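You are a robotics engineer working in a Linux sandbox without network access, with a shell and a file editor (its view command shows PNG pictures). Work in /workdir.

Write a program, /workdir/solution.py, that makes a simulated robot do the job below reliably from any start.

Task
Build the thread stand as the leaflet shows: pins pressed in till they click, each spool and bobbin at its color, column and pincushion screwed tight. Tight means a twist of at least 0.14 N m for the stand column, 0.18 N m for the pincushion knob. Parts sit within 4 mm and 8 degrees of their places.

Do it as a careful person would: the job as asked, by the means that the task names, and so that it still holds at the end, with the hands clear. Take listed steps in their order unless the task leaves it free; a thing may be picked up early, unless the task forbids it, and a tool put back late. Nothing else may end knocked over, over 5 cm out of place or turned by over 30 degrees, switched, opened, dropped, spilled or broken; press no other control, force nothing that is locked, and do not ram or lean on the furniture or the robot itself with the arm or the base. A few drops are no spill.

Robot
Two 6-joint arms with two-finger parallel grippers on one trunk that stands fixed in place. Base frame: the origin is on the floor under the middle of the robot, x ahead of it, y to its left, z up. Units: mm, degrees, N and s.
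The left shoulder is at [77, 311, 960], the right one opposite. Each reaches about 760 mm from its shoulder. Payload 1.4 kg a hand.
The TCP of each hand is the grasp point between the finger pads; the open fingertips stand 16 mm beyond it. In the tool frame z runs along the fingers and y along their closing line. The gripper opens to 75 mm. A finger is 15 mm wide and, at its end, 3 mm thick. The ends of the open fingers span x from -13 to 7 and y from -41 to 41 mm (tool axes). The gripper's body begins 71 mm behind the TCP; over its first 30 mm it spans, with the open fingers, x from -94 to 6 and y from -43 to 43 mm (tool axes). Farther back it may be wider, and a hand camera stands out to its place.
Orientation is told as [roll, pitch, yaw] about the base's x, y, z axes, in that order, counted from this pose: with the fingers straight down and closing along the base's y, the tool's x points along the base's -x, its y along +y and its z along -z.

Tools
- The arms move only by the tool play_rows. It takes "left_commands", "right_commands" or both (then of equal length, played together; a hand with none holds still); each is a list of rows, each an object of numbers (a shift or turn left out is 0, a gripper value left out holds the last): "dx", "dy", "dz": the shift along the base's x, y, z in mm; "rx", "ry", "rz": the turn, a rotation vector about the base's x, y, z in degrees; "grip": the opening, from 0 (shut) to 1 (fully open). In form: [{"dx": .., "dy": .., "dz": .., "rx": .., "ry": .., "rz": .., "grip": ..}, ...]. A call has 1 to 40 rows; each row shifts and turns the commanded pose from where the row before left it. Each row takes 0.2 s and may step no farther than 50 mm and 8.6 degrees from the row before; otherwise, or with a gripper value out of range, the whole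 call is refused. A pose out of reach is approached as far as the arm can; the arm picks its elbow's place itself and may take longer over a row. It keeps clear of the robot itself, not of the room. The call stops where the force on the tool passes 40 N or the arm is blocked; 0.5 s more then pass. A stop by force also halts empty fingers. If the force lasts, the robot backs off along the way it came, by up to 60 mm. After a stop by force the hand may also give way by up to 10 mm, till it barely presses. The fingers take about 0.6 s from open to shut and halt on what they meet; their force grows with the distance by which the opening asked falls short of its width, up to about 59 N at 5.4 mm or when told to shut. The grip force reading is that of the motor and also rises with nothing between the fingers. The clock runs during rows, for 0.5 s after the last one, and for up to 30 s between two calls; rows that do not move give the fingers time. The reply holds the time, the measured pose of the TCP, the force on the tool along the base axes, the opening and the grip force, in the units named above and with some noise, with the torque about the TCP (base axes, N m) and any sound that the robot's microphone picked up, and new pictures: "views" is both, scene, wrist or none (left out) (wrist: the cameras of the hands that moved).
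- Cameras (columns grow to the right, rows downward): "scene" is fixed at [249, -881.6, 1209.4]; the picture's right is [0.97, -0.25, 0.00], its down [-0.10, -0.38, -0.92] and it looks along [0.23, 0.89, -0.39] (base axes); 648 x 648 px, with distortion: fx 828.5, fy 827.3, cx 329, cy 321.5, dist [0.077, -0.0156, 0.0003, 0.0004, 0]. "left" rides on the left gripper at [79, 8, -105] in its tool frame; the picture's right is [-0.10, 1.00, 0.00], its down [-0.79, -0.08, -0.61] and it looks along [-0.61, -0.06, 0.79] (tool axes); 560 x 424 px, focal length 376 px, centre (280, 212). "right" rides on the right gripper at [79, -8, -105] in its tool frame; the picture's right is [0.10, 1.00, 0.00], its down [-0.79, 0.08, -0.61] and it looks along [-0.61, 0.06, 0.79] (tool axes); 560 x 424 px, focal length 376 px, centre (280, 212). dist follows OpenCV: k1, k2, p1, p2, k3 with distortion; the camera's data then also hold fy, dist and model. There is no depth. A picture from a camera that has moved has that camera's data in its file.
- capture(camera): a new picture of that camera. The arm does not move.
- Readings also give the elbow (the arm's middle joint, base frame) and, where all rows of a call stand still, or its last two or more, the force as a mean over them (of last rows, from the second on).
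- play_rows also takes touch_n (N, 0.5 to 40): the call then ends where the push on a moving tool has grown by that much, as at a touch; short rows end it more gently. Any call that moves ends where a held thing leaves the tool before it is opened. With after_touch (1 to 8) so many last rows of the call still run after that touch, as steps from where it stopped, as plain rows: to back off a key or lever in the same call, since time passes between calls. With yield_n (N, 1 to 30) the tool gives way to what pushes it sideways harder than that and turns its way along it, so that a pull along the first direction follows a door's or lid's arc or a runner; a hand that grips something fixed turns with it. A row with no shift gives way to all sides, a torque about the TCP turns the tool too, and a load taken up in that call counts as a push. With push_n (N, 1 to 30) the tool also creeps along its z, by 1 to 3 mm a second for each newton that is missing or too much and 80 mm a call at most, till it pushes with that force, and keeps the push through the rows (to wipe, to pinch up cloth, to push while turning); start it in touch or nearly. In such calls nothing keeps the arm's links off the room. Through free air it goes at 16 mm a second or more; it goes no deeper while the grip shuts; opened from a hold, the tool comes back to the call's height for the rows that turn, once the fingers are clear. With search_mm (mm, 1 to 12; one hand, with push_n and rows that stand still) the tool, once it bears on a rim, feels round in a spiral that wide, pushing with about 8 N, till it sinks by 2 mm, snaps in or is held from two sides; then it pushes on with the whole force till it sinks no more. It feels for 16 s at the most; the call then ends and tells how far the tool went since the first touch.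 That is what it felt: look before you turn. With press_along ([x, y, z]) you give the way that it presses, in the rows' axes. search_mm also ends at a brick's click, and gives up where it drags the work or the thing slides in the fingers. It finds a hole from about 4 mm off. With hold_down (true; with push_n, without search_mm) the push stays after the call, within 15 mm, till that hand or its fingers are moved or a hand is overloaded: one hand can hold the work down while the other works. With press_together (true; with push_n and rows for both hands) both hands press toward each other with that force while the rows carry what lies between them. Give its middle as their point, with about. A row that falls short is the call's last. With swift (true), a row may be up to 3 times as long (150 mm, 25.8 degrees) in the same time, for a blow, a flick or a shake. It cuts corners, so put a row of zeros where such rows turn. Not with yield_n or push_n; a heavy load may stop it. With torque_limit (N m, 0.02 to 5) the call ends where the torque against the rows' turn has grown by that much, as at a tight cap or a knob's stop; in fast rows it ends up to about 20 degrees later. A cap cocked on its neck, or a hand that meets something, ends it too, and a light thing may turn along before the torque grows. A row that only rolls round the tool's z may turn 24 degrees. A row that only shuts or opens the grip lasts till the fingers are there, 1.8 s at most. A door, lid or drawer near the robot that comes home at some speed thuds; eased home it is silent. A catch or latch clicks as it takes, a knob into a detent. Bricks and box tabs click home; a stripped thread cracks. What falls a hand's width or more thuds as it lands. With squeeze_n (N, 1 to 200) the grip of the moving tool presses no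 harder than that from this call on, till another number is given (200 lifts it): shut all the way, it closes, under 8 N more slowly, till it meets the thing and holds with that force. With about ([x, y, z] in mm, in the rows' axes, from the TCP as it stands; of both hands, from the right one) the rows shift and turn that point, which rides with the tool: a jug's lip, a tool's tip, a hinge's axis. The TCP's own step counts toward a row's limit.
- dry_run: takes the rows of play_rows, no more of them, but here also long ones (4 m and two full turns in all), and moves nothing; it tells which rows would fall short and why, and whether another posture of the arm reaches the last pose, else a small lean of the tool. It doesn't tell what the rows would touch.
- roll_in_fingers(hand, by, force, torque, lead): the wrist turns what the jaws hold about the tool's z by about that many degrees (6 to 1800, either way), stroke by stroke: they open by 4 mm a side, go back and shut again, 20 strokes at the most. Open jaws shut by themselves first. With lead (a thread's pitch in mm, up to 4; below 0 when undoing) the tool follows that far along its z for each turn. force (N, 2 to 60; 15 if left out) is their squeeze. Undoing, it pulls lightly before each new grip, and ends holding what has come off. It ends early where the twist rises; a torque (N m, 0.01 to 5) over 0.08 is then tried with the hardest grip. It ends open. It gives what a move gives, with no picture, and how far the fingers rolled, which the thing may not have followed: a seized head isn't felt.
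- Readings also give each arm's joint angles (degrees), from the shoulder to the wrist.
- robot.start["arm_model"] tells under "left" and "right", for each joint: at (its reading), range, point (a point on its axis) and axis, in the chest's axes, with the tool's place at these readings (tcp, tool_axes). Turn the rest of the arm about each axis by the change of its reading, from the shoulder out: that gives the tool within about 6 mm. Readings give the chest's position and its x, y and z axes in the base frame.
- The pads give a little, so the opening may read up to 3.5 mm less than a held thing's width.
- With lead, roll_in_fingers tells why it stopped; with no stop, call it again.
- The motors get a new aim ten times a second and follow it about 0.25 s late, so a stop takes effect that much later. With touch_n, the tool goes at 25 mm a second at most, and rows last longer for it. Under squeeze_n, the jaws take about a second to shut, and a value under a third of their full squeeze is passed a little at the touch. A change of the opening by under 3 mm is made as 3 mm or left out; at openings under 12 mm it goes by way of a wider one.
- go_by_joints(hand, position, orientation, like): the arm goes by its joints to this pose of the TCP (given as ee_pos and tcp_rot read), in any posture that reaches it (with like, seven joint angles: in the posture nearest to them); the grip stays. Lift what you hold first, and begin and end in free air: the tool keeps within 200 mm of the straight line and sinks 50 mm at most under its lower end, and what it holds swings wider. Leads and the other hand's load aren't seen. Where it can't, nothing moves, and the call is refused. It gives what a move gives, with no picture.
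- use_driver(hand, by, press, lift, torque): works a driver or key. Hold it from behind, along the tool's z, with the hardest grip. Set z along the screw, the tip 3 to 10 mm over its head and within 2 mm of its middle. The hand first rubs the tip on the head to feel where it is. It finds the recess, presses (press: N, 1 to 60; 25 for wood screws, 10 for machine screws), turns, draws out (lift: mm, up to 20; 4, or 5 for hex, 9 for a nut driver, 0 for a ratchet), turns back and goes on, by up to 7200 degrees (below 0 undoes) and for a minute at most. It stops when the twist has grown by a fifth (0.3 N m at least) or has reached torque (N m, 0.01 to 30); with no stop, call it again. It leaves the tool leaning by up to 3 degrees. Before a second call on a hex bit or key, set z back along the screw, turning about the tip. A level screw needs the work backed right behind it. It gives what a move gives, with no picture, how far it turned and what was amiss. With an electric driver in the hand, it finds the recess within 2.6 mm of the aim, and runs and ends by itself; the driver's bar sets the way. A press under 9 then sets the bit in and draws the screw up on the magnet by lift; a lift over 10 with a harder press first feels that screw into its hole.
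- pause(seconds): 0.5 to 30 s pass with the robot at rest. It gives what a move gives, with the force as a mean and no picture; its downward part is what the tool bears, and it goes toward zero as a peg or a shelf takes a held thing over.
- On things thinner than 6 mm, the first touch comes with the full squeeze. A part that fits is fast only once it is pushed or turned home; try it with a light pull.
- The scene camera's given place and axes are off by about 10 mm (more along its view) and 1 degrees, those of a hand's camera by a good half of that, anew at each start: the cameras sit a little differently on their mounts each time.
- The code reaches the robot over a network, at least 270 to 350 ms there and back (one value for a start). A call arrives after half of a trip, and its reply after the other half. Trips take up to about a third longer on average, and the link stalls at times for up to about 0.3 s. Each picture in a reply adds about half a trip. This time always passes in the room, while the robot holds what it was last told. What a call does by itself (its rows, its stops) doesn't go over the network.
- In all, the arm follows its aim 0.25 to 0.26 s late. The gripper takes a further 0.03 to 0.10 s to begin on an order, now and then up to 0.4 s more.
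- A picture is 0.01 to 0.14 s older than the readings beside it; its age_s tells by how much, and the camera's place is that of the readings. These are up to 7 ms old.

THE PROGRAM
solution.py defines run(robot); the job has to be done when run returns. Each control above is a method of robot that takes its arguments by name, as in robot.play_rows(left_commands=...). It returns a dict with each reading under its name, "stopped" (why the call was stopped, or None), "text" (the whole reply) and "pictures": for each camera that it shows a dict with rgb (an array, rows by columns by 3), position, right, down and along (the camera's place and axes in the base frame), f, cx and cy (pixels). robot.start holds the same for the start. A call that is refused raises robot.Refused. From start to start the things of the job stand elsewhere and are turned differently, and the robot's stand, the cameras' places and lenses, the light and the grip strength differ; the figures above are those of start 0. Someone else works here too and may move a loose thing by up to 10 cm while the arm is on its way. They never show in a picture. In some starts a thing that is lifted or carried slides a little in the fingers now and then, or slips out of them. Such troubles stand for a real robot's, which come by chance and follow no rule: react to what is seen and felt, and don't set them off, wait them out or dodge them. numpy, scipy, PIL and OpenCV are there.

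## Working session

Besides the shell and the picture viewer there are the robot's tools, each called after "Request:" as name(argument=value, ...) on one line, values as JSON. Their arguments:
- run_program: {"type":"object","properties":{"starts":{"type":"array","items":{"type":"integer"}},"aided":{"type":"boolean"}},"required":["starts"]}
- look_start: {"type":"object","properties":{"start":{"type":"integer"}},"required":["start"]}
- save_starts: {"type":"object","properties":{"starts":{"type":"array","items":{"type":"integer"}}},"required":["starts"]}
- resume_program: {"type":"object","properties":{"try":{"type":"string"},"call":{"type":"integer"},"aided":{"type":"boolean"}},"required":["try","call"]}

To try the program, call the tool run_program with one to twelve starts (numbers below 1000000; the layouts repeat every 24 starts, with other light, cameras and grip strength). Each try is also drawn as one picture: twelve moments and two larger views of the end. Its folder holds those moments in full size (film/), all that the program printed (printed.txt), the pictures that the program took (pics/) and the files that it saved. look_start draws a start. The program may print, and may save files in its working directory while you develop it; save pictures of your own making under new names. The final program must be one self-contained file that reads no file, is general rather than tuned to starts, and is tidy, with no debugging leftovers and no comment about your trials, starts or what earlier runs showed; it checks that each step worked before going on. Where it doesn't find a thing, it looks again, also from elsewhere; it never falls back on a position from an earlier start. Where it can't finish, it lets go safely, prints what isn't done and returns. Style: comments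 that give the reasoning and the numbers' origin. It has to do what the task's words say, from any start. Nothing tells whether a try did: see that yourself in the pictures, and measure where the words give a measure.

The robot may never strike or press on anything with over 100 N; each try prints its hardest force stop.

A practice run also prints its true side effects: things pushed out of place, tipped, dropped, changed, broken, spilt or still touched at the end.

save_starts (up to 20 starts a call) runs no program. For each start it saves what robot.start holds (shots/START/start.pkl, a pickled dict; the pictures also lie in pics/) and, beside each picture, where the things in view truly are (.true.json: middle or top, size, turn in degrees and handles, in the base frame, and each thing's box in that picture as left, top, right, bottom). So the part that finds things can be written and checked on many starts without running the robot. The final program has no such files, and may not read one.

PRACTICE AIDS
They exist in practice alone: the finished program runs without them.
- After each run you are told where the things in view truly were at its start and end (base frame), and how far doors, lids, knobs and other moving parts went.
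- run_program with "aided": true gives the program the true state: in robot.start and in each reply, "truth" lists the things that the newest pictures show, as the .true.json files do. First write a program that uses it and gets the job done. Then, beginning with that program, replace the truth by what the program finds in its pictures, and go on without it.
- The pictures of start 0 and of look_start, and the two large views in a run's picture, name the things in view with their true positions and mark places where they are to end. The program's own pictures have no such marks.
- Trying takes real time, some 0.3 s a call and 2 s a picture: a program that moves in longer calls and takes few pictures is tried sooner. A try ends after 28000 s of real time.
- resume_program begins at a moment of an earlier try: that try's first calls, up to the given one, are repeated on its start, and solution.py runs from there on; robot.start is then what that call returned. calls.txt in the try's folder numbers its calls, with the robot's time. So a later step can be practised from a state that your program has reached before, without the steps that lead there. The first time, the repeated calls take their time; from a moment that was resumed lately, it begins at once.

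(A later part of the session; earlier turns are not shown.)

```bash
cd /workdir; cat src/60* src/70*
```

```text
# ---------------------------------------------------------------------------
# Calibration: the base is the target, since it is flat, level and well marked.
# ---------------------------------------------------------------------------

# The part of the table that is searched, as a map with cells of 3 mm.
CELL, MAP_CORNER, MAP_SIZE = 3.0, np.array([220.0, -720.0]), (190, 480)


def from_above(view, z):
    """A picture's labels laid onto the level at height z (rows along y, columns along x)."""
    camera = np.array([[view.f, 0, view.centre[0]], [0, view.f, view.centre[1]], [0, 0, 1]])
    level = np.array([[CELL, 0, 0], [0, CELL, 0], at_height(MAP_CORNER, z) - view.eye]).T
    homography = camera @ view.axes.T @ level
    labels = cv2.warpPerspective(view.labels, homography, MAP_SIZE, borderValue=HIDDEN,
                                 flags=cv2.INTER_NEAREST | cv2.WARP_INVERSE_MAP)
    depth = homography[2]
    behind = np.add.outer(np.arange(MAP_SIZE[1]) * depth[1], np.arange(MAP_SIZE[0]) * depth[0]) + depth[2] < 20
    labels[behind] = HIDDEN
    return labels


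def spot_base(view):
    """The base's rough pose in one picture: where the discs' colours best match their ring."""
    labels = from_above(view, BASE_TOP)
    labels[labels & HIDDEN > 0] = 0
    maps = {name: np.pad(cv2.blur((labels & bit > 0).astype(np.float32), (11, 11)), 30)
            for name, bit in COLOURS.items()}
    wood = cv2.blur((labels & WOOD > 0).astype(np.float32), (25, 25))
    best = (0, None, None)
    for yaw in np.arange(36) * 10 * DEG:
        score = wood.copy()
        for name, colour in maps.items():
            x, y = 30 + np.round(rot_z(yaw) @ SITES[name] / CELL).astype(int)[:2]
            score += np.sqrt(np.maximum(colour[y:y + MAP_SIZE[1], x:x + MAP_SIZE[0]], 0))
        _, top, _, cell = cv2.minMaxLoc(score)
        if top > best[0]:
            best = (top, cell, yaw)
    if best[0] < 2.8:
        return None
    return Thing(BASE, at_height(MAP_CORNER + CELL * np.array(best[1]), BASE_TOP - BASE.height / 2), rot_z(best[2]))


def finger_apexes(views):
    """The pixels of the open fingers' apexes. Only the fingers are dark in all pictures."""
    brightest = cv2.GaussianBlur(np.max([view.image.mean(2) for view in views], axis=0), (0, 0), 0.6)
    p, R = views[0].tool
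    apexes = []
    for side in (-1, 1):
        u, v = views[0].project(p + R @ ((FINGER_APEX + [0, views[0].opening / 2, 0]) * [1, side, 1])).astype(int)
        window = cv2.resize(brightest[v - 60:v + 90, u - 70:u + 70], None, fx=4, fy=4)
        dark = window < (np.percentile(window, 5) + np.percentile(window, 70)) / 2
        _, blobs, sizes, _ = cv2.connectedComponentsWithStats(dark.astype(np.uint8))
        finger = blobs == 1 + sizes[1:, cv2.CC_STAT_AREA].argmax()
        # The apex is the first row that is 2 pixels wide; its middle is read 3 pixels on.
        row = np.argmax(finger.sum(1) >= 8)
        column = np.flatnonzero(finger[row + 12]).mean()
        apexes.append((np.array([column, row]) + 0.5) / 4 - 0.5 + [u - 70, v - 60])
    return np.array(apexes)


class Calibration:
    """Sightings of the base from many postures, and the errors of the arms that explain them."""

    def __init__(self, arms):
        self.arms, self.apexes, self.sightings, self.base = arms, {}, [], None

    def add_fingers(self, views):
        self.apexes[views[0].arm] = (views[0], finger_apexes(views))

    def add(self, view):
        """Measure the base's full pose before the camera; False if too little of it shows."""
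        rough = spot_base(view)
        if rough is None:
            return False
        base = fit(rough, [view], (30, 30, 40), (8, 8, 10), reaches=(14, 10, 6, 3, 2, 2))
        if base.support < 0.6 or base.evidence < 120:
            return False
        self.sightings.append((view, (base.p - view.eye) @ view.axes, view.axes.T @ base.R))
        if self.base is None:
            self.base = base
        return True

    def misses(self, arm, errors, place):
        """What is left unexplained of one arm's sightings, in units of their noise."""
        p, R = at_height(place, BASE_TOP - BASE.height / 2), rot_z(place[2])
        misses = [(errors - ERROR_MEAN) / ERROR_SPREAD]
        for view, seen_at, seen_as in self.sightings:
            if view.arm is arm:
                eye, axes = view.camera(errors)[1]
                misses += [((p - eye) @ axes - seen_at) / 0.35, turn_of(axes @ seen_as @ R.T) / (0.15 * DEG)]
        if arm in self.apexes:
            view, pixels = self.apexes[arm]
            shift, axes = arm.lens(errors)
            for side, pixel in zip((-1, 1), pixels):
                local = ((FINGER_APEX + [0, view.opening / 2, 0]) * [1, side, 1] - shift) @ axes
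                misses.append((local[:2] / local[2] * view.f + view.centre - pixel) / 0.4)
        return np.concatenate(misses)

    def solve(self):
        """Fit both arms' errors and the base's place; returns the typical miss in noise units."""
        count = len(ERROR_MEAN)

        def split(x):
            return [x[3 + i * count:3 + (i + 1) * count] * ERROR_SPREAD for i in range(len(self.arms))]

        def all_misses(x):
            return np.concatenate([self.misses(arm, e, x[:3]) for arm, e in zip(self.arms, split(x))])

        place = np.zeros(3) if self.base is None else [*self.base.p[:2], math.atan2(*self.base.R[1::-1, 0])]
        x = np.r_[place, np.concatenate([arm.errors / ERROR_SPREAD for arm in self.arms])]
        # A plain fit comes near; a robust one then sets aside a sighting that went wrong.
        for loss in ("linear", "cauchy"):
            x = least_squares(all_misses, x, loss=loss, f_scale=3, x_scale="jac", max_nfev=8).x
        for arm, errors in zip(self.arms, split(x)):
            arm.errors = errors
        if self.base is not None:
            self.base = Thing(BASE, at_height(x, BASE_TOP - BASE.height / 2), rot_z(x[2]))
        return float(np.sqrt(np.mean(all_misses(x) ** 2)))


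# ---------------------------------------------------------------------------
# The table and what is on it. Pictures laid onto a level agree on a material
# only where it truly is at that height; shapes are then tried at such spots.
# ---------------------------------------------------------------------------

MAP_X, MAP_Y = np.meshgrid(*(corner + CELL * np.arange(size) for corner, size in zip(MAP_CORNER, MAP_SIZE)))
# The pins stand in a rack, with their feet 4 mm over its board.
RACK_FLOOR, RACK_TOP = 762.0, 778.0
# For each shape: the tilts (degrees) that it can rest at, its tell-tale material, and the
# levels at which that shows. A bobbin may also lean on a board's edge.
SIGNS = {DISH: [((0, 180), TEAL, (761,))],
         CUSHION: [((0, 64, 100), PINK, (765, 778, 791))],
         COLUMN: [((0,), WOOD, (800, 825, 845)), ((90,), WOOD, (758, 770))],
         PIN: [((0,), WARM_SPOT, (800, 810, 820, 830)), ((90,), WARM_SPOT, (753,)),
               ((90,), WARM_SPOT, (761,))],
         THIMBLE: [((0, 94, 180), GREY_SPOT, (759, 767, 775))]}
SIGNS.update({SPOOLS[name]: [((0, 90), colour, (764, 772))] for name, colour in COLOURS.items()})
SIGNS.update({BOBBINS[name]: [((0, 35, 90), colour, (760,))] for name, colour in COLOURS.items()})


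def votes(views, material, levels):
    """For each cell of the map, the share of the pictures that show a material; near ones count more."""
    hits, seen = 0.0, 0.25 * len(levels)
    for view in views:
        weight = np.minimum(1, 350 / np.sqrt((MAP_X - view.eye[0]) ** 2 + (MAP_Y - view.eye[1]) ** 2
                                             + (TABLE - view.eye[2]) ** 2)) ** 3
        for z in levels:
            labels = from_above(view, z)
            hits += weight * (labels & material > 0) * (labels & HIDDEN == 0)
            seen += weight * (labels & HIDDEN == 0)
    return (hits / seen).astype(np.float32)


def cell_of(points):
    """Row and column on the map."""
    cells = np.clip((points[..., :2] - MAP_CORNER) / CELL + 0.5, 0, np.array(MAP_SIZE) - 1).astype(int)
    return cells[..., 1], cells[..., 0]


def cells_from(p):
    return np.hypot(MAP_X - p[0], MAP_Y - p[1])


def opened(mask, cells):
    """A mask without what is narrower than so many cells."""
    return cv2.morphologyEx(mask.astype(np.uint8), cv2.MORPH_OPEN, np.ones((cells, cells), np.uint8))


def rectangles(mask, least_area):
    """A mask of the rectangles round the larger blobs of another."""
    filled = np.zeros(mask.shape, np.uint8)
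    for outline in cv2.findContours(mask, cv2.RETR_EXTERNAL, cv2.CHAIN_APPROX_NONE)[0]:
        if cv2.contourArea(outline) * CELL ** 2 > least_area:
            cv2.fillConvexPoly(filled, np.round(cv2.boxPoints(cv2.minAreaRect(outline))).astype(np.int32), 1)
    return filled > 0


def room_in(mask):
    """How far (mm) each cell is from the nearest one outside a mask."""
    return CELL * cv2.distanceTransform(mask.astype(np.uint8), cv2.DIST_L2, 5).clip(0, 1000)


def resting(shape, place, ground, tilt=0.0, bearing=0.0):
    return Thing(shape, at_height(place, ground + shape.rest_height(tilt)), rot_z(bearing) @ rot_y(tilt))


def merit(thing):
    """Edges found speak for a fit, and those that should be there but are not against it."""
    return thing.evidence - 0.3 * thing.in_sight


class Table:
    """The ground, the base with what has been fitted to it, and the parts that lie loose."""

    def __init__(self, base, views):
        fixed = [Thing(STUD, at_height(UP, (BASE.height + STUD.height) / 2), np.eye(3)),
                 Thing(PEG, at_height(SITES["peg"], (BASE.height + PEG.height) / 2), np.eye(3))]
        self.base, self.loose = Thing(BaseShape(fixed), base.p, base.R), []
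        off_base = cells_from(base.p) > BASE.radius + 9
        # A board is about 245 by 185 mm.
        wood = (votes(views, BOARD, (BOARD_TOP,)) > 0.55) & off_base
        boards = rectangles(opened(wood, 4), 15000)
        self.level = np.where(boards, BOARD_TOP, TABLE)
        self.relief = cv2.dilate(self.level, np.ones((3, 3), np.uint8))
        # The top is the hull of the pale area round the base and the boards. Its front edge is
        # where that area mostly ends before the base, since the floor may be pale in places.
        pale = opened(votes(views, PALE, (TABLE,)) > 0.8, 9)
        blobs = cv2.connectedComponents(pale | (room_in(off_base & ~boards) < 12).astype(np.uint8))[1]
        area = (blobs == blobs[cell_of(base.p)]).astype(np.uint8)
        front = np.median(MAP_X[0, area[abs(MAP_Y[:, 0] - base.p[1]) < 200].argmax(1)])
        self.top = (cv2.fillConvexPoly(area, cv2.convexHull(cv2.findNonZero(area)), 1) > 0) & (MAP_X > front)
        # Bare ground shows neither the boards' little pegs nor anything else.
        self.bare = np.where(boards, wood, pale > 0) & self.top
        # The leaflet's easel stands behind all this and leans back.
        self.easel = max(base.p[0] + BASE.radius + 8, MAP_X[boards].max(initial=0) + 25)

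    def mark_rack(self):
        """The rack is 28 mm wide and runs under the standing pins."""
        cells = [cell_of(thing.p)[::-1] for thing in self.loose if thing.shape is PIN and abs(thing.axis[2]) > 0.9]
        for one, other in itertools.product(np.array(cells).tolist(), repeat=2):
            cv2.line(self.relief, one, other, RACK_TOP, 10)

    def fitted(self):
        return [part.carried(self.base.p, self.base.R) for part in self.base.shape.parts]

    def things(self):
        return [self.base] + self.fitted() + self.loose

    # -- Room for the hand

    def on_base(self, points):
        return ((points[:, :2] - self.base.p[:2]) ** 2).sum(1) < (BASE.radius + 3) ** 2

    def ground_under(self, points):
        return np.where(self.on_base(points), BASE_TOP + DISC_RISE, self.relief[cell_of(points)])

    def headroom(self, points):
        """How far points are over the ground, and off the easel and the robot's own stand."""
        x, _, z = points.T
        # The stand's slab reaches to x = 160 and z = 890.
        return min((z - self.ground_under(points)).min(), (self.easel + 0.45 * (z - TABLE) - x).min() + 25,
                   np.maximum(x - 190, z - 920).min())

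    def elbow_room(self, p, R, opening, things, enough=12.0):
        """How far the hand is from some things, or `enough` if it is at least that."""
        if not things:
            return enough
        middles = hand_distance((np.array([thing.p for thing in things]) - p) @ R, opening)
        near = [thing.surface() for thing, gap in zip(things, middles) if gap < thing.shape.size + enough]
        return min(enough, hand_distance((np.vstack(near) - p) @ R, opening).min()) if near else enough

    # -- Finding things

    def grounds(self, place):
        """The heights of the ground near a place."""
        ring = place + 15 * np.array([heading(a) for a in np.arange(8) * 45 * DEG])
        return np.unique(np.where(self.on_base(ring), BASE_TOP, self.level[cell_of(ring)])).tolist()

    def spots(self, size, material, levels, views, count):
        """Where the pictures agree on a blob of a material, known things aside.

        Blobs count by their flatter curvature, so that edges do not; those far from the boards count less.
        """
        share = votes(views, material, levels)
        for thing in self.things():
            for z in levels:
                share[thing.distance(np.dstack([MAP_X, MAP_Y, np.full(MAP_X.shape, z)])) < 4] = 0
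        spread = max(0.6 * size, 3) / CELL
        share = cv2.GaussianBlur(share, (0, 0), spread)
        xx, yy, xy = (cv2.Sobel(share, -1, *order) / 4 for order in ((2, 0), (0, 2), (1, 1)))
        score = -spread ** 2 * ((xx + yy) / 2 + np.hypot((xx - yy) / 2, xy)) * self.top
        score /= 1 + (room_in(self.level == TABLE) / 150) ** 2
        spots = []
        while len(spots) < count and score.max() > 0.008:
            cell = np.unravel_index(score.argmax(), score.shape)
            spots.append(np.array([MAP_X[cell], MAP_Y[cell], np.mean(levels)]))
            score[cells_from(spots[-1]) < max(size, 10) + 6] = 0
        return spots

    def hides(self, p, eye):
        """Whether a known thing stands between a point and an eye."""
        return any(thing.covers(p[None], eye)[0] and thing.distance(p) > 3 for thing in self.things())

    def taken(self, thing, others=()):
        """Whether a known thing is already where this one seems to be."""
        return any(other.distance(thing.p) < 0.6 * thing.shape.radius + 2 for other in [*self.things(), *others])

    def recognise(self, shape, tilts, spot, views):
        """The pose of a shape near a spot that best explains the nearest pictures of it."""
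        views = [view for view in views
                 if not view.labels_at(view.project(spot)) & HIDDEN and not self.hides(spot, view.eye)]
        views = sorted(views, key=lambda view: norm(view.eye - spot))[:6]
        if not views:
            return None
        others = [thing for thing in self.things() if apart(thing.p, spot) < 200]
        guesses = []
        for tilt in np.array(sorted(tilts)) * DEG:
            upright = math.sin(tilt) < 0.1
            turns = 1 if upright else 8 if shape.reversible and tilt > 80 * DEG else 16
            grounds = [RACK_FLOOR] if shape is PIN and upright else self.grounds(spot)
            span = 8 + (shape.radius if upright else shape.size) * 0.5
            tried = [search(resting(shape, spot, ground, tilt, k * 22.5 * DEG), views[:4], (span, span),
                            others=others) for ground in grounds for k in range(turns)]
            guesses += sorted(tried, key=lambda thing: -thing.evidence)[:3]
        fits = [fit(guess, views, (4, 4, 2), (8, 8, 12), (5, 4, 3, 2), others=others) for guess in guesses]
        return max(fits, key=merit)

    def candidates(self, shape, views, count=5, standing=False):
        """Where the pictures may show a shape that is not known yet, the likeliest first."""
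        fits = [self.recognise(shape, tilts, spot, views)
                for tilts, material, levels in SIGNS[shape][:1 if standing else None]
                for spot in self.spots(shape.size if tilts == (90,) else shape.radius, material, levels, views, count)]
        found = []
        for thing in sorted(filter(None, fits), key=merit, reverse=True):
            if thing.support > 0.3 and not self.taken(thing, found):
                found.append(thing)
        return found
```

```bash
cd /workdir; cat src/75*
```

```text
# ---------------------------------------------------------------------------
# Planning: how to hold a part, where to set it down between, and how to get there
# ---------------------------------------------------------------------------

# For each shape: heights over its foot at which it can be gripped, how far from the TCP
# toward the fingers' ends that may be, its width there, and how much it may lean when it
# is set down (degrees; less than half of what would tip it over).
GRIPS = {COLUMN: ((88,), (0, 8), 24.8, None), PIN: ((61,), (0, 13), 5.0, None),
         THIMBLE: ((13,), (5, 10, 12), 17.0, 15), DISH: ((10.5,), (11,), 4.0, 0),
         CUSHION: ((26,), (3, 9), 43.0, 8), STUD: ((8,), (10, 12), 7.8, None)}
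GRIPS.update({shape: ((34, 25), (0, 7), 27.0, 13) for shape in SPOOLS.values()})
GRIPS.update({shape: ((7.5,), (10, 12), 20.0, 25) for shape in BOBBINS.values()})
# Open fingers leave this much on each side of a part.
GAP = 7.0
# One move more is worth this much in the costs below, where 1 is a slight drawback.
DETOUR = 3.0


class Grasp:
    """The hand's pose in a part's frame. It leans by `lean`, camera side down."""

    def __init__(self, shape, lean, height, depth, side=0.0):
        self.lean, self.width = lean, GRIPS[shape][2]
        self.opening = self.width + 2 * GAP
        # The finger in the dish stands along a chord, and widens toward its back.
        self.pad = np.array([-3.0 if side else 0.0, 0.0, depth])
        self.R = tool_rotation(0, lean)
        self.p = np.array([0.0, side, height - shape.height / 2]) - self.R @ self.pad
        self.cost = 0.04 * depth + 0.3 * (height != GRIPS[shape][0][0])

    def hand(self, thing, rise=0.0):
        return thing.p + thing.R @ self.p + rise * UP, thing.R @ self.R

    def part(self, shape):
        """The part in the tool frame."""
        return Thing(shape, -self.p @ self.R, self.R.T)

    def as_seen(self, held):
        """This grasp as it has turned out, from the part's pose in the tool frame."""
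        grasp = copy.copy(self)
        grasp.p, grasp.R = -held.p @ held.R, held.R.T
        return grasp


@functools.lru_cache(None)
def grasps_of(shape):
    """All grasps that leave the part itself free. The dish is too wide, so its wall is taken."""
    heights, depths = GRIPS[shape][:2]
    grasps = [Grasp(shape, lean * DEG, *rest) for lean in range(-54, 67, 6)
              for rest in itertools.product(heights, depths, (-37.0, 37.0) if shape is DISH else (0.0,))]
    return [grasp for grasp in grasps if hand_distance((shape.surface - grasp.p) @ grasp.R, grasp.opening).min() > 1]


class Hold:
    """An arm that grips a thing; the thing's frame is spun about its axis to face the hand.
    The hand comes from, and leaves to, `rise` mm straight above."""

    def __init__(self, arm, grasp, thing, rise, cost):
        self.arm, self.grasp, self.thing, self.rise, self.cost = arm, grasp, thing, rise, cost


class Seat:
    """A part's place on the base: the site, the height of its foot there, and the height
    at which that foot meets the hole or spike that takes it."""

    def __init__(self, shape, site, foot, entry):
        self.shape, self.site, self.foot, self.entry = shape, site, foot, entry

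    def part(self):
        """The seated part in the base's frame."""
        middle = self.foot + self.shape.height / 2 - (BASE_TOP - BASE.height / 2)
        return Thing(self.shape, at_height(self.site, middle), np.eye(3))

    def on(self, base):
        return self.part().carried(base.p, base.R)


def strain(q):
    """Grows as joints near the ends of their ranges, where no room is left to correct."""
    slack = np.minimum(q - JOINT_LOW, JOINT_HIGH - q)
    return (np.maximum(1 - slack / (12 * DEG), 0) ** 2).sum() * 1.5 + 0.15 * (q[4:] ** 2).sum()


def aims(arm, target, distances, azimuths, tilts, rolls):
    """For each way to turn the hand (degrees), its (joint angles, eye) that see a target from these distances."""
    outward = math.atan2(*(target - arm.root)[1::-1])
    # The fingers leave the picture free between 8 and 31 degrees from the tool's z.
    ray = np.array([-math.sin(21 * DEG), 0, math.cos(21 * DEG)])
    for azimuth, tilt, roll in itertools.product(azimuths, tilts, rolls):
        R = tool_rotation(outward + azimuth * DEG, tilt * DEG, roll * DEG)
        eyes = [target - R @ ray * distance for distance in distances]
        yield [(q, eye) for eye in eyes if (q := arm.joints_for(eye - R @ arm.lens()[0], R)) is not None]


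class Planner:
    def __init__(self, arms, table):
        self.arms, self.table = arms, table

    # -- Holds

    def cost(self, arm, grasp, thing, rise, obstacles):
        """What speaks against a hand's way down to a thing, or None if it cannot be done."""
        p, R = grasp.hand(thing)
        # Fingers may come very near the ground, since touching it does no harm. The body may not.
        corners = p + hand_corners(grasp.opening) @ R.T
        low = min(self.table.headroom(corners[:32]), self.table.headroom(corners[32:]) - 4)
        if low < (-1 if thing.shape is PIN else 0.5):
            return None
        down = arm.joints_for(p, R)
        up = None if down is None else arm.joints_for(p + rise * UP, R)
        if up is None:
            return None
        room = 12.0
        for height in np.linspace(0, rise, int(rise / 25) + 2):
            room = min(room, self.table.elbow_room(p + height * UP, R, grasp.opening, obstacles))
            if room < 3:
                return None
        return (max(strain(down), strain(up)) + 2 * (1 - room / 12) ** 2 + 0.6 * max(0, 1 - low / 3)
                + self.blindness(arm, p + 0.5 * rise * UP, R, thing.p, obstacles))

    def blindness(self, arm, p, R, target, obstacles):
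        """Grows with the share of a target's surroundings that other things hide from the camera."""
        points = target + np.array([(0, 0, 0), (0, 0, 18), (9, 0, 9), (-9, 0, 9), (0, 9, 9), (0, -9, 9)])
        eye, hidden = p + R @ arm.lens()[0], np.zeros(6, bool)
        for thing in obstacles:
            if 30 < apart(thing.p, target) < 170 and thing.shape is not PIN:
                hidden |= thing.covers(points, eye)
        return 3 * hidden.mean()

    def obstacles(self, thing):
        return [other for other in self.table.fitted() + self.table.loose
                if apart(other.p, thing.p) < 330 and (other.shape is not thing.shape or norm(other.p - thing.p) > 1)]

    def hold(self, arm, grasp, thing, rise=None, leans=(0.0,)):
        """The best way for an arm to hold a thing by a grasp, or None.

        With leans, the thing stands tilted on its rim instead, to be set down so.
        """
        obstacles, best = self.obstacles(thing), None
        tilt = angle(thing.axis, UP)
        outward = math.atan2(*(thing.p - arm.root)[1::-1])
        bearing = math.atan2(*thing.axis[1::-1]) if math.sin(tilt) > 0.02 else outward
        frames = [rot_z(bearing) @ rot_y(tilt)]
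        if thing.shape.reversible and tilt > 45 * DEG:
            frames.append(frames[0] @ rot_x(math.pi))
        top = thing.p[2] + thing.shape.rest_height(math.pi - tilt)
        for frame, lean, spin in itertools.product(frames, leans, np.arange(-180, 180, 12) * DEG):
            spun = Thing(thing.shape, thing.p, frame @ rot_z(spin) @ rot_y(lean))
            if (spun.R @ grasp.R)[2, 2] > -0.25:
                continue
            spun.p[2] += thing.shape.rest_height(abs(lean)) - thing.shape.rest_height(0)
            # The fingers' ends are 16 mm beyond the TCP, and start 12 mm over the thing.
            height = rise or max(28, top + 28 - grasp.hand(spun)[0][2])
            cost = self.cost(arm, grasp, spun, height, obstacles)
            if cost is not None and (best is None or cost + 3 * abs(lean) < best.cost):
                best = Hold(arm, grasp, spun, height, cost + 3 * abs(lean))
        return best

    def seated(self, arm, grasp, seat):
        """A hold of a part at its seat. The camera best sees both with a lean near 20 degrees."""
        if grasp.lean < -13 * DEG and seat.shape not in (PIN, COLUMN):
            return None
        hold = self.hold(arm, grasp, seat.on(self.table.base), rise=seat.entry - seat.foot + 25)
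        if hold:
            hold.cost += ((grasp.lean - 20 * DEG) / (22 * DEG)) ** 2
        return hold

    # -- Routes

    def free_places(self, arm, thing, count):
        """Places on bare, level ground that an arm reaches with ease, well off other things."""
        room = np.minimum(room_in(self.table.bare & (self.table.relief == self.table.level)), room_in(self.table.top) - 25)
        for other in self.table.things():
            if other is not thing:
                room = np.minimum(room, cells_from(other.p) - (other.shape.size if other.axis[2] < 0.9
                                                               else other.shape.radius) - 12)
        need = thing.shape.size + 4
        score = np.minimum(room - need, 25) - 0.25 * abs(cells_from(arm.root) - 375) - 0.02 * cells_from(thing.p)
        score[room < need] = -np.inf
        places = []
        while len(places) < count and score.max() > -np.inf:
            cell = np.unravel_index(score.argmax(), score.shape)
            places.append(np.array([MAP_X[cell], MAP_Y[cell], self.table.level[cell]]))
            score[cells_from(places[-1]) < 90] = -np.inf
        return places

    def route(self, thing, seats):
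        """The first move on the best way of a thing to one of some seats: (pick, put, seat).

        If no one grasp serves both ends, the thing is set down between, upright or lying
        another way round, and the seat is None.
        """
        shape = thing.shape
        limit = GRIPS[shape][3]
        pick = functools.lru_cache(None)(self.hold)
        seated = functools.lru_cache(None)(self.seated)

        @functools.lru_cache(None)
        def put(arm, grasp, rest):
            return self.hold(arm, grasp, rest, leans=np.unique([-limit, 0, limit]) * DEG if rest.axis[2] > 0.9 else (0.0,))

        def moves(start, finish, ends):
            found = []
            for arm, grasp in itertools.product(self.arms, grasps_of(shape)):
                first = pick(arm, grasp, start) if apart(start.p, arm.root) < 720 else None
                found += [(first.cost + last.cost + grasp.cost, first, last, end)
                          for end in (ends if first else ()) if (last := finish(arm, grasp, end))]
            return sorted(found, key=lambda move: move[0])

        places = [place for arm in self.arms for place in self.free_places(arm, thing, 3)]
        places.sort(key=lambda place: apart(place, thing.p))
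        upright = [] if limit is None else [resting(shape, place, place[2]) for place in places]
        tilt = {THIMBLE: 94, CUSHION: 64}.get(shape, 90) * DEG
        lying = [resting(shape, place, place[2], tilt, bearing * DEG) for place in places[:3] if shape is not DISH
                 for bearing in range(0, 180 if shape.reversible else 360, 30)]

        @functools.lru_cache(None)
        def best(start, detours):
            """(cost, pick, put, seat) of the cheapest way found with so many detours at most."""
            ways = moves(start, seated, seats)[:1]
            for rest in (upright + lying) * (detours > 0):
                if ways and ways[0][0] < (DETOUR + 1.5) * (1 if rest.axis[2] > 0.9 and len(ways) == 1 else 2):
                    break
                for cost, first, last, _ in moves(start, put, [rest])[:1] if rest is not start else ():
                    if onward := best(rest, detours - 1):
                        ways = sorted(ways + [(cost + DETOUR + onward[0], first, last, None)], key=lambda way: way[0])
            return ways[0] if ways else None

        way = best(thing, 1) or best(thing, 2)
        if way is None:
            raise Trouble(f"there is no way to bring the {shape.name} to its place")
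        return way[1:]

    def stroke(self, arm, thing):
        """The hold that begins an arm's longest clockwise turn of an upright thing, and that angle."""
        obstacles, best = self.obstacles(thing), (-np.inf, None, 0.0)
        outward = math.atan2(*(thing.p - arm.root)[1::-1])
        step = 6 * DEG
        for grasp in grasps_of(thing.shape):
            if not 5 * DEG < grasp.lean < 50 * DEG:
                continue
            run = []
            for spin in outward + np.arange(-20, 21) * step:
                spun = Thing(thing.shape, thing.p, rot_z(spin))
                cost = self.cost(arm, grasp, spun, 12, obstacles)
                run = [] if cost is None or cost > 2.2 else run + [cost]
                # A steep hand turns the part with its roll joint, which keeps the axis steadiest.
                sweep = min(len(run) - 1, 22) * step
                worth = sweep - 0.8 * grasp.lean - 0.3 * grasp.cost - 0.2 * np.mean(run[-23:] or [0])
                if sweep > 0 and worth > best[0] and self.cost(arm, grasp, spun, 45, obstacles) is not None:
                    best = (worth, Hold(arm, grasp, spun, 45, -worth), sweep)
        return best[1:]

    def nearer_base(self):
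        """The handiest place to which the base can slide straight over bare table."""
        table, base = self.table, self.table.base
        room = room_in(table.relief == TABLE)
        for thing in table.loose:
            room = np.minimum(room, cells_from(thing.p) - thing.shape.size)
        # Both arms work best at about 430 mm; a part 30 mm off the rim leaves room for fingers.
        cost = (sum(np.maximum(cells_from(arm.root) - 430, 0) ** 2 for arm in self.arms) / 2) ** 0.5
        cost += 0.1 * cells_from(base.p) + np.maximum(BASE.radius + 30 - room, 0)
        cost[(room_in(table.top) < BASE.radius + 25) | (room < BASE.radius + 5)] = np.inf
        for index in np.argsort(cost, axis=None)[:4000:3]:
            place = np.array([MAP_X.flat[index], MAP_Y.flat[index], base.p[2]])
            way = np.linspace(base.p, place, 30)
            if cost.flat[index] < np.inf and room[cell_of(way)].min() > min(BASE.radius + 4, room[cell_of(base.p)] - 1):
                return place
        return base.p

    # -- Ways through the air

    def leeway(self, arm, q, opening, held=None):
        """How far the hand and what it holds are from everything, up to 25 mm."""
        p, R = arm.pose_at(q)
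        things = self.table.fitted() + self.table.loose
        room = min(self.table.headroom(p + hand_corners(round(opening)) @ R.T),
                   self.table.elbow_room(p, R, opening, things, 25))
        if held is not None:
            held = held.carried(p, R)
            points = held.surface()[::3]
            room = min([room, self.table.headroom(points)]
                       + [thing.distance(points).min() for thing in things
                          if norm(thing.p - held.p) < thing.shape.size + held.shape.size + 25])
        return room

    def way(self, arm, goal, held=None):
        """A line of joint angles to a goal, raised at the shoulder as far as it takes to pass over things."""
        start, best = arm.q, (-np.inf, None)
        ends = [(arm.pose_at(q)[0], self.leeway(arm, q, arm.opening, held)) for q in (start, goal)]
        for lifts in sorted(itertools.product((0, 3, 7, 12, 20, 30), repeat=2), key=sum):
            corners = np.array([start, start, goal, goal])
            corners[1:3, 1] = np.maximum(corners[1:3, 1] - np.array(lifts) * DEG, JOINT_LOW[1])
            # A curve like the one that the lagging arm makes of these corners.
            s = np.linspace(0, 1, int(abs(np.diff(corners, axis=0)).max(1).sum() / (2 * DEG)) + 4)[:, None]
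            curve = np.hstack([(1 - s) ** 3, 3 * s * (1 - s) ** 2, 3 * s * s * (1 - s), s ** 3]) @ corners
            slack = np.inf
            for q in curve[1:-1]:
                # Near its ends the way is as tight as they are.
                need = min([22] + [room - 2 + 0.2 * norm(arm.pose_at(q)[0] - p) for p, room in ends])
                slack = min(slack, self.leeway(arm, q, arm.opening, held) - need)
                if slack < best[0]:
                    break
            if slack >= 0:
                return curve
            if slack > best[0]:
                best = (slack, curve)
        if best[0] < -12:
            raise Trouble(f"the {arm.side} arm finds no free way")
        return best[1]

    def viewpoint(self, arm, target, earlier=(), nearest=165):
        """Joint angles for a near, free look at a target, from another side than earlier views."""
        def cost(option):
            q, eye = option
            sides = [angle(eye - target, view.eye - target) for view in earlier]
            return (norm(eye - target) / 60 + strain(q) + 0.4 * norm(q - arm.q)
                    + 4 * max(0, 1 - min(sides, default=1) / (45 * DEG))
                    + 2 * self.blindness(arm, *arm.pose_at(q), target, self.table.things()))

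        options = [next((option for option in distances if self.leeway(arm, option[0], arm.opening, arm.held) > 22), None)
                   for distances in aims(arm, target, nearest + np.array([0, 30, 70, 120, 190, 270]),
                                         range(-75, 76, 15), (-12, 0, 15, 30, 45), (0,))]
        if not any(options):
            raise Trouble(f"the {arm.side} arm cannot look there")
        return min(filter(None, options), key=cost)[0]
```

```bash
cd /workdir; cat src/80* src/85*
```

```text
# ---------------------------------------------------------------------------
# Looking
# ---------------------------------------------------------------------------

# Poses of the left hand (x, y, z, azimuth, tilt), mirrored for the right one. They pass well
# over the tallest loose part, and together they see that half of the table from all sides.
HOME = (270, 440, 975, 0, 0)
OVERVIEWS = [(280, 400, 980, -30, 15), (400, 400, 920, 60, 15), (400, 300, 980, 60, 15),
             (340, 300, 980, 30, 15), (460, 200, 920, -30, 15), (280, 200, 980, 30, 15),
             (280, 100, 980, 30, 15), (230, 100, 980, 0, 15)]
# The order of the search: what is easily told comes first and is not mistaken for the rest.
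PARTS = [DISH, COLUMN, CUSHION, *SPOOLS.values(), *BOBBINS.values(), *[PIN] * len(COLOURS), THIMBLE]


def posture(arm, x, y, z, azimuth, tilt):
    return arm.joints_for(np.array([x, y * arm.sign, z], float),
                          tool_rotation(azimuth * arm.sign * DEG, tilt * DEG), spare=4 * DEG)


class Eyes:
    """Moves the hands' cameras about and keeps the table's model true."""

    def __init__(self, robot):
        self.arms = [Arm(robot, side) for side in ("left", "right")]
        self.table = self.planner = None

    # -- Getting about. One arm works at a time, and the other waits at home.

    def travel(self, arm, goal, **options):
        if goal is None:
            raise Trouble(f"the {arm.side} arm does not reach that far")
        way = self.planner.way(arm, goal, arm.held) if self.planner else [arm.q, goal]
        arm.follow(paced(way, 170 if arm.held else 250), **options)

    def park(self, arm):
        if abs(arm.q - posture(arm, *HOME)).max() > 6 * DEG:
            self.travel(arm, posture(arm, *HOME))

    def go(self, arm, goal):
        """Bring an arm to a posture and return what it sees from there."""
        for other in self.arms:
            if other is not arm:
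                self.park(other)
        self.travel(arm, goal, views="wrist")
        return arm.view()

    def nearest_arm(self, place):
        return min(self.arms, key=lambda arm: apart(arm.root, place))

    def look_at(self, arm, target, count, nearest=165):
        views = []
        for _ in range(count):
            views.append(self.go(arm, self.planner.viewpoint(arm, target, views, nearest)))
        return views

    def overview(self, arm):
        goals = [posture(arm, *pose) for pose in OVERVIEWS]
        return [self.go(arm, goal) for goal in goals
                if goal is not None and (not self.planner or self.planner.leeway(arm, goal, arm.opening) > 22)]

    # -- The first survey

    def survey(self):
        """Calibrate the arms on the base, then map the table and the parts on it."""
        calibration, views = Calibration(self.arms), []
        for arm in self.arms:
            self.park(arm)
        for arm in self.arms:
            arm.grip(FULL_OPENING)
            seen = self.overview(arm)
            calibration.add_fingers(seen)
            views += seen
        calibration.solve()
        for view in views:
            view.place()
            calibration.add(view)
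        for arm in self.arms * 3:
            if sum(view.arm is arm for view, *_ in calibration.sightings) < 6 or len(views) < 28:
                calibration.solve()
                views += self.circle_base(arm, calibration, views)
        # A sound fit leaves less than the noise that was allowed for.
        if len(calibration.sightings) < 10 or calibration.solve() > 2.5:
            raise Trouble("the arms could not be calibrated on the base")
        for view in views:
            view.place()
        self.table = Table(calibration.base, views)
        self.planner = Planner(self.arms, self.table)
        for shape in dict.fromkeys(PARTS):
            count = PARTS.count(shape)
            self.table.loose += self.table.candidates(shape, views, count + 5, standing=True)[:count]
        self.table.mark_rack()

    def circle_base(self, arm, calibration, views):
        """Six looks at the base in postures as unlike as can be, which tells the joints' errors apart."""
        rough = calibration.base or next(filter(None, map(spot_base, views)), None)
        if rough is None:
            raise Trouble("the base is nowhere to be seen")
        target, options = at_height(rough.p, BASE_TOP), []
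        for distances in aims(arm, target, range(260, 460, 30), range(-45, 46, 15), (0, 15, 30, 45),
                              (-45, -20, 0, 20, 45)):
            options += [(q, eye) for q, eye in distances if min(arm.pose_at(q)[0][2], eye[2] - 10) > 905][:1]
        used = [view.motors for view in views if view.arm is arm and norm(view.eye - target) < 470] + [arm.q]
        goals, seen = [], []
        for _ in range(min(6, len(options))):
            goals.append(max(options, key=lambda option: min(norm(option[0] - q) for q in used + goals)
                             / norm(option[1] - target))[0])
        while goals:
            seen.append(self.go(arm, goals.pop(int(np.argmin([norm(q - arm.q) for q in goals])))))
            calibration.add(seen[-1])
        return seen

    # -- Keeping track of the base and the parts

    def sight_base(self, view):
        """The base's pose as this very picture shows it, which the table's model then follows."""
        base, others = self.table.base, list(self.table.loose)
        if view.arm.held:
            others.append(view.arm.held.carried(*view.tool))
        others = [thing for thing in others if apart(thing.p, base.p) < 200]

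        def fitted(guess):
            return fit(guess, [view], (4, 4, 1.5), (0.4, 0.4, 5), (6, 4, 3, 2), others=others)

        seen = fitted(search(base, [view], (7, 7), others=others))
        if seen.support < 0.55:
            # It has been turned or moved.
            tried = [search(Thing(base.shape, rough.p, rot_z(yaw * DEG)), [view], (22, 22), others=others)
                     for rough in filter(None, (base, spot_base(view))) for yaw in range(0, 360, 8)]
            seen = max([seen, *map(fitted, sorted(tried, key=lambda thing: -thing.evidence)[:4])], key=merit)
        if seen.support < 0.42 or seen.evidence < 40:
            raise Trouble("the base is not where it was")
        self.table.base = Thing(base.shape, at_height(seen.p, base.p[2]), rot_z(math.atan2(*seen.R[1::-1, 0])))
        return seen

    def find_base(self):
        for arm, nearest in itertools.product(sorted(self.arms, key=lambda arm: not arm.held), (280, 380)):
            try:
                return self.sight_base(self.look_at(arm, at_height(self.table.base.p, BASE_TOP), 1, nearest)[0])
            except Trouble:
                continue
        raise Trouble("the base was lost from sight")

    def refit(self, thing, views):
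        """A resting part after new looks at it; its support tells whether it is still there."""
        others = [other for other in self.table.things() if apart(other.p, thing.p) < 200
                  and (other.shape is not thing.shape or apart(other.p, thing.p) > 4)]
        start = search(thing, views, (6, 6), others=others)
        return fit(thing, views, (3, 3, 0.7), (0.7, 0.7, 4), others=others, start=start)

    def inspect(self, guess):
        """Look at a supposed part from two sides. Returns it, or None, and the pictures."""
        table, shape = self.table, guess.shape
        views = self.look_at(self.nearest_arm(guess.p), guess.p, 2)
        table.loose = [thing for thing in table.loose if thing is not guess]
        for index, neighbour in enumerate(table.loose):
            if apart(neighbour.p, guess.p) < 120 and (seen := self.refit(neighbour, views)).support > 0.5:
                table.loose[index] = seen if seen.evidence > 20 else neighbour
        thing = table.recognise(shape, {tilt for tilts, *_ in SIGNS[shape] for tilt in tilts}, guess.p, views)
        if thing is None or thing.support < 0.45 or thing.evidence < 25 or table.taken(thing):
            return None, views
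        # A part that nearly stands or lies flat does so exactly.
        tilt = angle(thing.axis, UP)
        flat = round(tilt / (90 * DEG)) * 90 * DEG
        if abs(tilt - flat) < 6 * DEG and (shape.reversible or flat != 90 * DEG):
            flat = 0.0 if shape.reversible and flat > 90 * DEG else flat
            thing = self.refit(Thing(shape, thing.p, rot_z(math.atan2(*thing.axis[1::-1])) @ rot_y(flat)), views)
        table.loose.append(thing)
        return thing, views

    def find(self, shape):
        """A loose part of a shape and close pictures of it. If it is not where it was, the
        search goes round that place and then over the whole table."""
        known = sorted((thing for thing in self.table.loose if thing.shape is shape),
                       key=lambda thing: apart(thing.p, self.table.base.p))

        def guesses():
            yield from known
            for place in [thing.p for thing in known[:1]] + [self.table.base.p]:
                yield from self.table.candidates(shape, self.look_at(self.nearest_arm(place), place, 4, 270))[:2]
            views = [view for arm in self.arms for view in self.overview(arm)]
            yield from self.table.candidates(shape, views, 10)[:5]

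        for guess in guesses():
            try:
                thing, views = self.inspect(guess)
            except Trouble:
                continue
            if thing:
                return thing, views
        raise Trouble(f"the {shape.name} is nowhere to be seen")


# ---------------------------------------------------------------------------
# Handling: picking up, carrying, setting down
# ---------------------------------------------------------------------------

# Pins and threaded parts take the full grip (200 lifts the limit); the light ones need little.
HARD_GRIP, LIGHT_GRIP = 200, 18


def hand_for(held, R, target, rise=0.0):
    """The pose, turned as little as can be from R, that brings a held part to a target."""
    R = swing(R @ held.axis, target.axis) @ R
    return target.p + rise * UP - R @ held.p, R


class Hands(Eyes):
    def __init__(self, robot):
        super().__init__(robot)
        self.grasp = None

    def reach(self, hold, thing, views=()):
        """Lower the open fingers round a thing, checking on the way that it is still there."""
        arm, grasp = hold.arm, hold.grasp
        arm.grip(grasp.opening)
        views = [view for view in views if view.arm is arm]
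        views.append(self.go(arm, arm.joints_for(*grasp.hand(hold.thing, hold.rise))))
        spun = hold.thing
        for rise in (7, 0):
            if self.refit(spun, views[-1:]).support < 0.35:
                raise Trouble(f"the {thing.shape.name} is not where it was")
            spun = self.refit(spun, views)
            if rise:
                arm.line(*grasp.hand(spun, rise), 50, views="wrist")
                views.append(arm.view())
        arm.line(*grasp.hand(spun), 20)
        arm.settle(*grasp.hand(spun), within=1.1, point=grasp.pad, tries=6)
        return spun

    def close(self, arm, grasp, shape):
        arm.grip(0, squeeze_n=HARD_GRIP if shape in (PIN, COLUMN, CUSHION, STUD) else LIGHT_GRIP)
        # The pads give by up to 3.5 mm.
        if not max(grasp.width - 4.5, 0.8) < arm.opening < grasp.width + 2.5:
            arm.grip(grasp.opening)
            raise Trouble(f"the fingers did not close on the {shape.name}")

    def pick(self, hold, thing, views):
        arm, grasp = hold.arm, hold.grasp
        spun = self.reach(hold, thing, views)
        held = spun.relative(*arm.pose())
        self.close(arm, grasp, thing.shape)
        # Closing centres the part between the pads and squares it with them.
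        planned = grasp.part(thing.shape)
        held.p[1] = planned.p[1]
        held.R = swing(held.axis, held.axis * [1, 0, 1]) @ held.R
        arm.held, self.grasp = held, grasp
        self.table.loose.remove(thing)
        self.last_seen = thing.p
        p, R = arm.pose()
        arm.line(p + hold.rise * UP, R, 35, free=False, views="wrist")
        self.sight_held(arm.view(), carried=True)

    def sight_held(self, view, carried=False):
        """The held part in the tool frame, as a picture shows it.

        One picture tells little of its distance, so that stays near what was known before
        the grip. After a carry, or if it fits badly, it may have slid down or tipped.
        """
        arm, (p, R) = view.arm, view.tool
        guess, pivot = arm.held.carried(p, R), p + R @ self.grasp.pad
        if arm.opening < max(self.grasp.width - 6, 0.8):
            raise Trouble(f"the {guess.shape.name} has slipped out of the fingers")

        def fitted(start):
            return fit(start, [view], (0.6, 0.6, 0.8), (3, 3, 2), (6, 4, 3, 2), frame=R, pivot=pivot)

        def slid(thing):
            """The thing slid to where its foot's outline fits clearly better, if there is such a place."""
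            outline, slides = thing.outline(view), np.outer(np.arange(-28, 9) / 2, UP)
            foot = (outline[0] - thing.at(0)) @ thing.axis < 4
            scores = view.match([column[foot] for column in outline],
                                view.project(thing.at(0) + slides) - view.project(thing.at(0))).sum(0) / max(foot.sum(), 1)
            clearly = scores.max() > max(0.35, scores[26:31].max() + 0.2)
            return thing.carried(slides[scores.argmax()], np.eye(3)) if clearly else thing

        seen = steady = fitted(guess)
        if carried and (lower := slid(guess)) is not guess:
            seen = max(fitted(lower), steady, key=lambda thing: thing.support - 0.05 * (thing is steady))
        if seen.support < 0.45:
            tipped = [guess.relative(pivot, np.eye(3)).carried(pivot, turn(R[:, 1] * tilt * DEG)) for tilt in range(-42, 43, 6)]
            seen = max([seen] + [fitted(slid(thing)) for thing in tipped],
                       key=lambda thing: thing.support + 0.15 * (thing is seen))
        if seen.support < 0.3:
            raise Trouble(f"the {guess.shape.name} does not show between the fingers")
        if seen is not steady:
            arm.held = seen.relative(p, R)
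        return seen.relative(p, R)

    def carry(self, hold):
        """Bring the held part over its destination. Returns the hand's turn there and its picture."""
        arm = hold.arm
        planned = self.grasp.part(arm.held.shape)
        if norm(arm.held.p - planned.p) > 4 or angle(arm.held.axis, planned.axis) > 6 * DEG:
            hold = self.planner.hold(arm, self.grasp.as_seen(arm.held), hold.thing, hold.rise)
            if hold is None:
                raise Trouble(f"the {arm.held.shape.name} sits too badly in the fingers")
        p, R = hand_for(arm.held, hold.grasp.hand(hold.thing)[1], hold.thing, hold.rise)
        return hold, R, self.go(arm, arm.joints_for(p, R, spare=3 * DEG))

    def let_go(self, arm, rise):
        arm.relax()
        arm.grip(self.grasp.opening)
        arm.held = None
        self.withdraw(arm, rise)

    def withdraw(self, arm, rise):
        """Go straight up, or as far that way as the arm reaches."""
        p, R = arm.pose()
        while rise > 5 and arm.joints_for(p + rise * UP, R, spare=3 * DEG) is None:
            rise -= 5
        arm.line(p + rise * UP, R, 50, views="wrist")

    def put(self, hold):
        """Set the held part down on bare ground."""
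        arm = hold.arm
        hold, R, view = self.carry(hold)
        held, rest = self.sight_held(view, carried=True), hold.thing
        arm.line(*hand_for(held, R, rest, 5), 35, free=False)
        arm.sink(held.carried(*arm.pose()).p[2] - rest.p[2] + 1.5, 2.5)
        left = held.carried(*arm.pose())
        # A part that leans on its rim rights itself.
        self.table.loose.append(left if left.axis[2] < 0.7 else resting(left.shape, left.at(0), self.table.grounds(left.p)[-1]))
        self.let_go(arm, hold.rise)

    def put_aside(self, arm):
        """Set the held part down in any way that the grasp allows."""
        grasp, thing = self.grasp.as_seen(arm.held), arm.held.carried(*arm.pose())
        for tilt, place in itertools.product((0, 90 * DEG, angle(thing.axis, UP)),
                                             self.planner.free_places(arm, thing, 4)):
            if tilt == 0 and thing.shape is PIN:
                continue
            holds = [self.planner.hold(arm, grasp, resting(thing.shape, place, place[2], tilt, bearing * DEG))
                     for bearing in range(0, 360 if tilt else 1, 45)]
            if any(holds):
                self.grasp = grasp
                return self.put(min(filter(None, holds), key=lambda hold: hold.cost))
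        raise Trouble(f"there is no room to set the {thing.shape.name} down")

    def recover(self):
        """After trouble: get the hands clear and empty."""
        for arm in self.arms:
            if arm.held and arm.opening < max(self.grasp.width - 6, 0.8):
                # It has fallen, most likely not far from here.
                self.table.loose.append(resting(arm.held.shape, arm.pose()[0], TABLE))
                arm.held = None
            for _ in range(4):
                if self.planner.leeway(arm, arm.q, arm.opening, arm.held) < 10:
                    self.withdraw(arm, 30)
            if arm.held:
                self.put_aside(arm)
```

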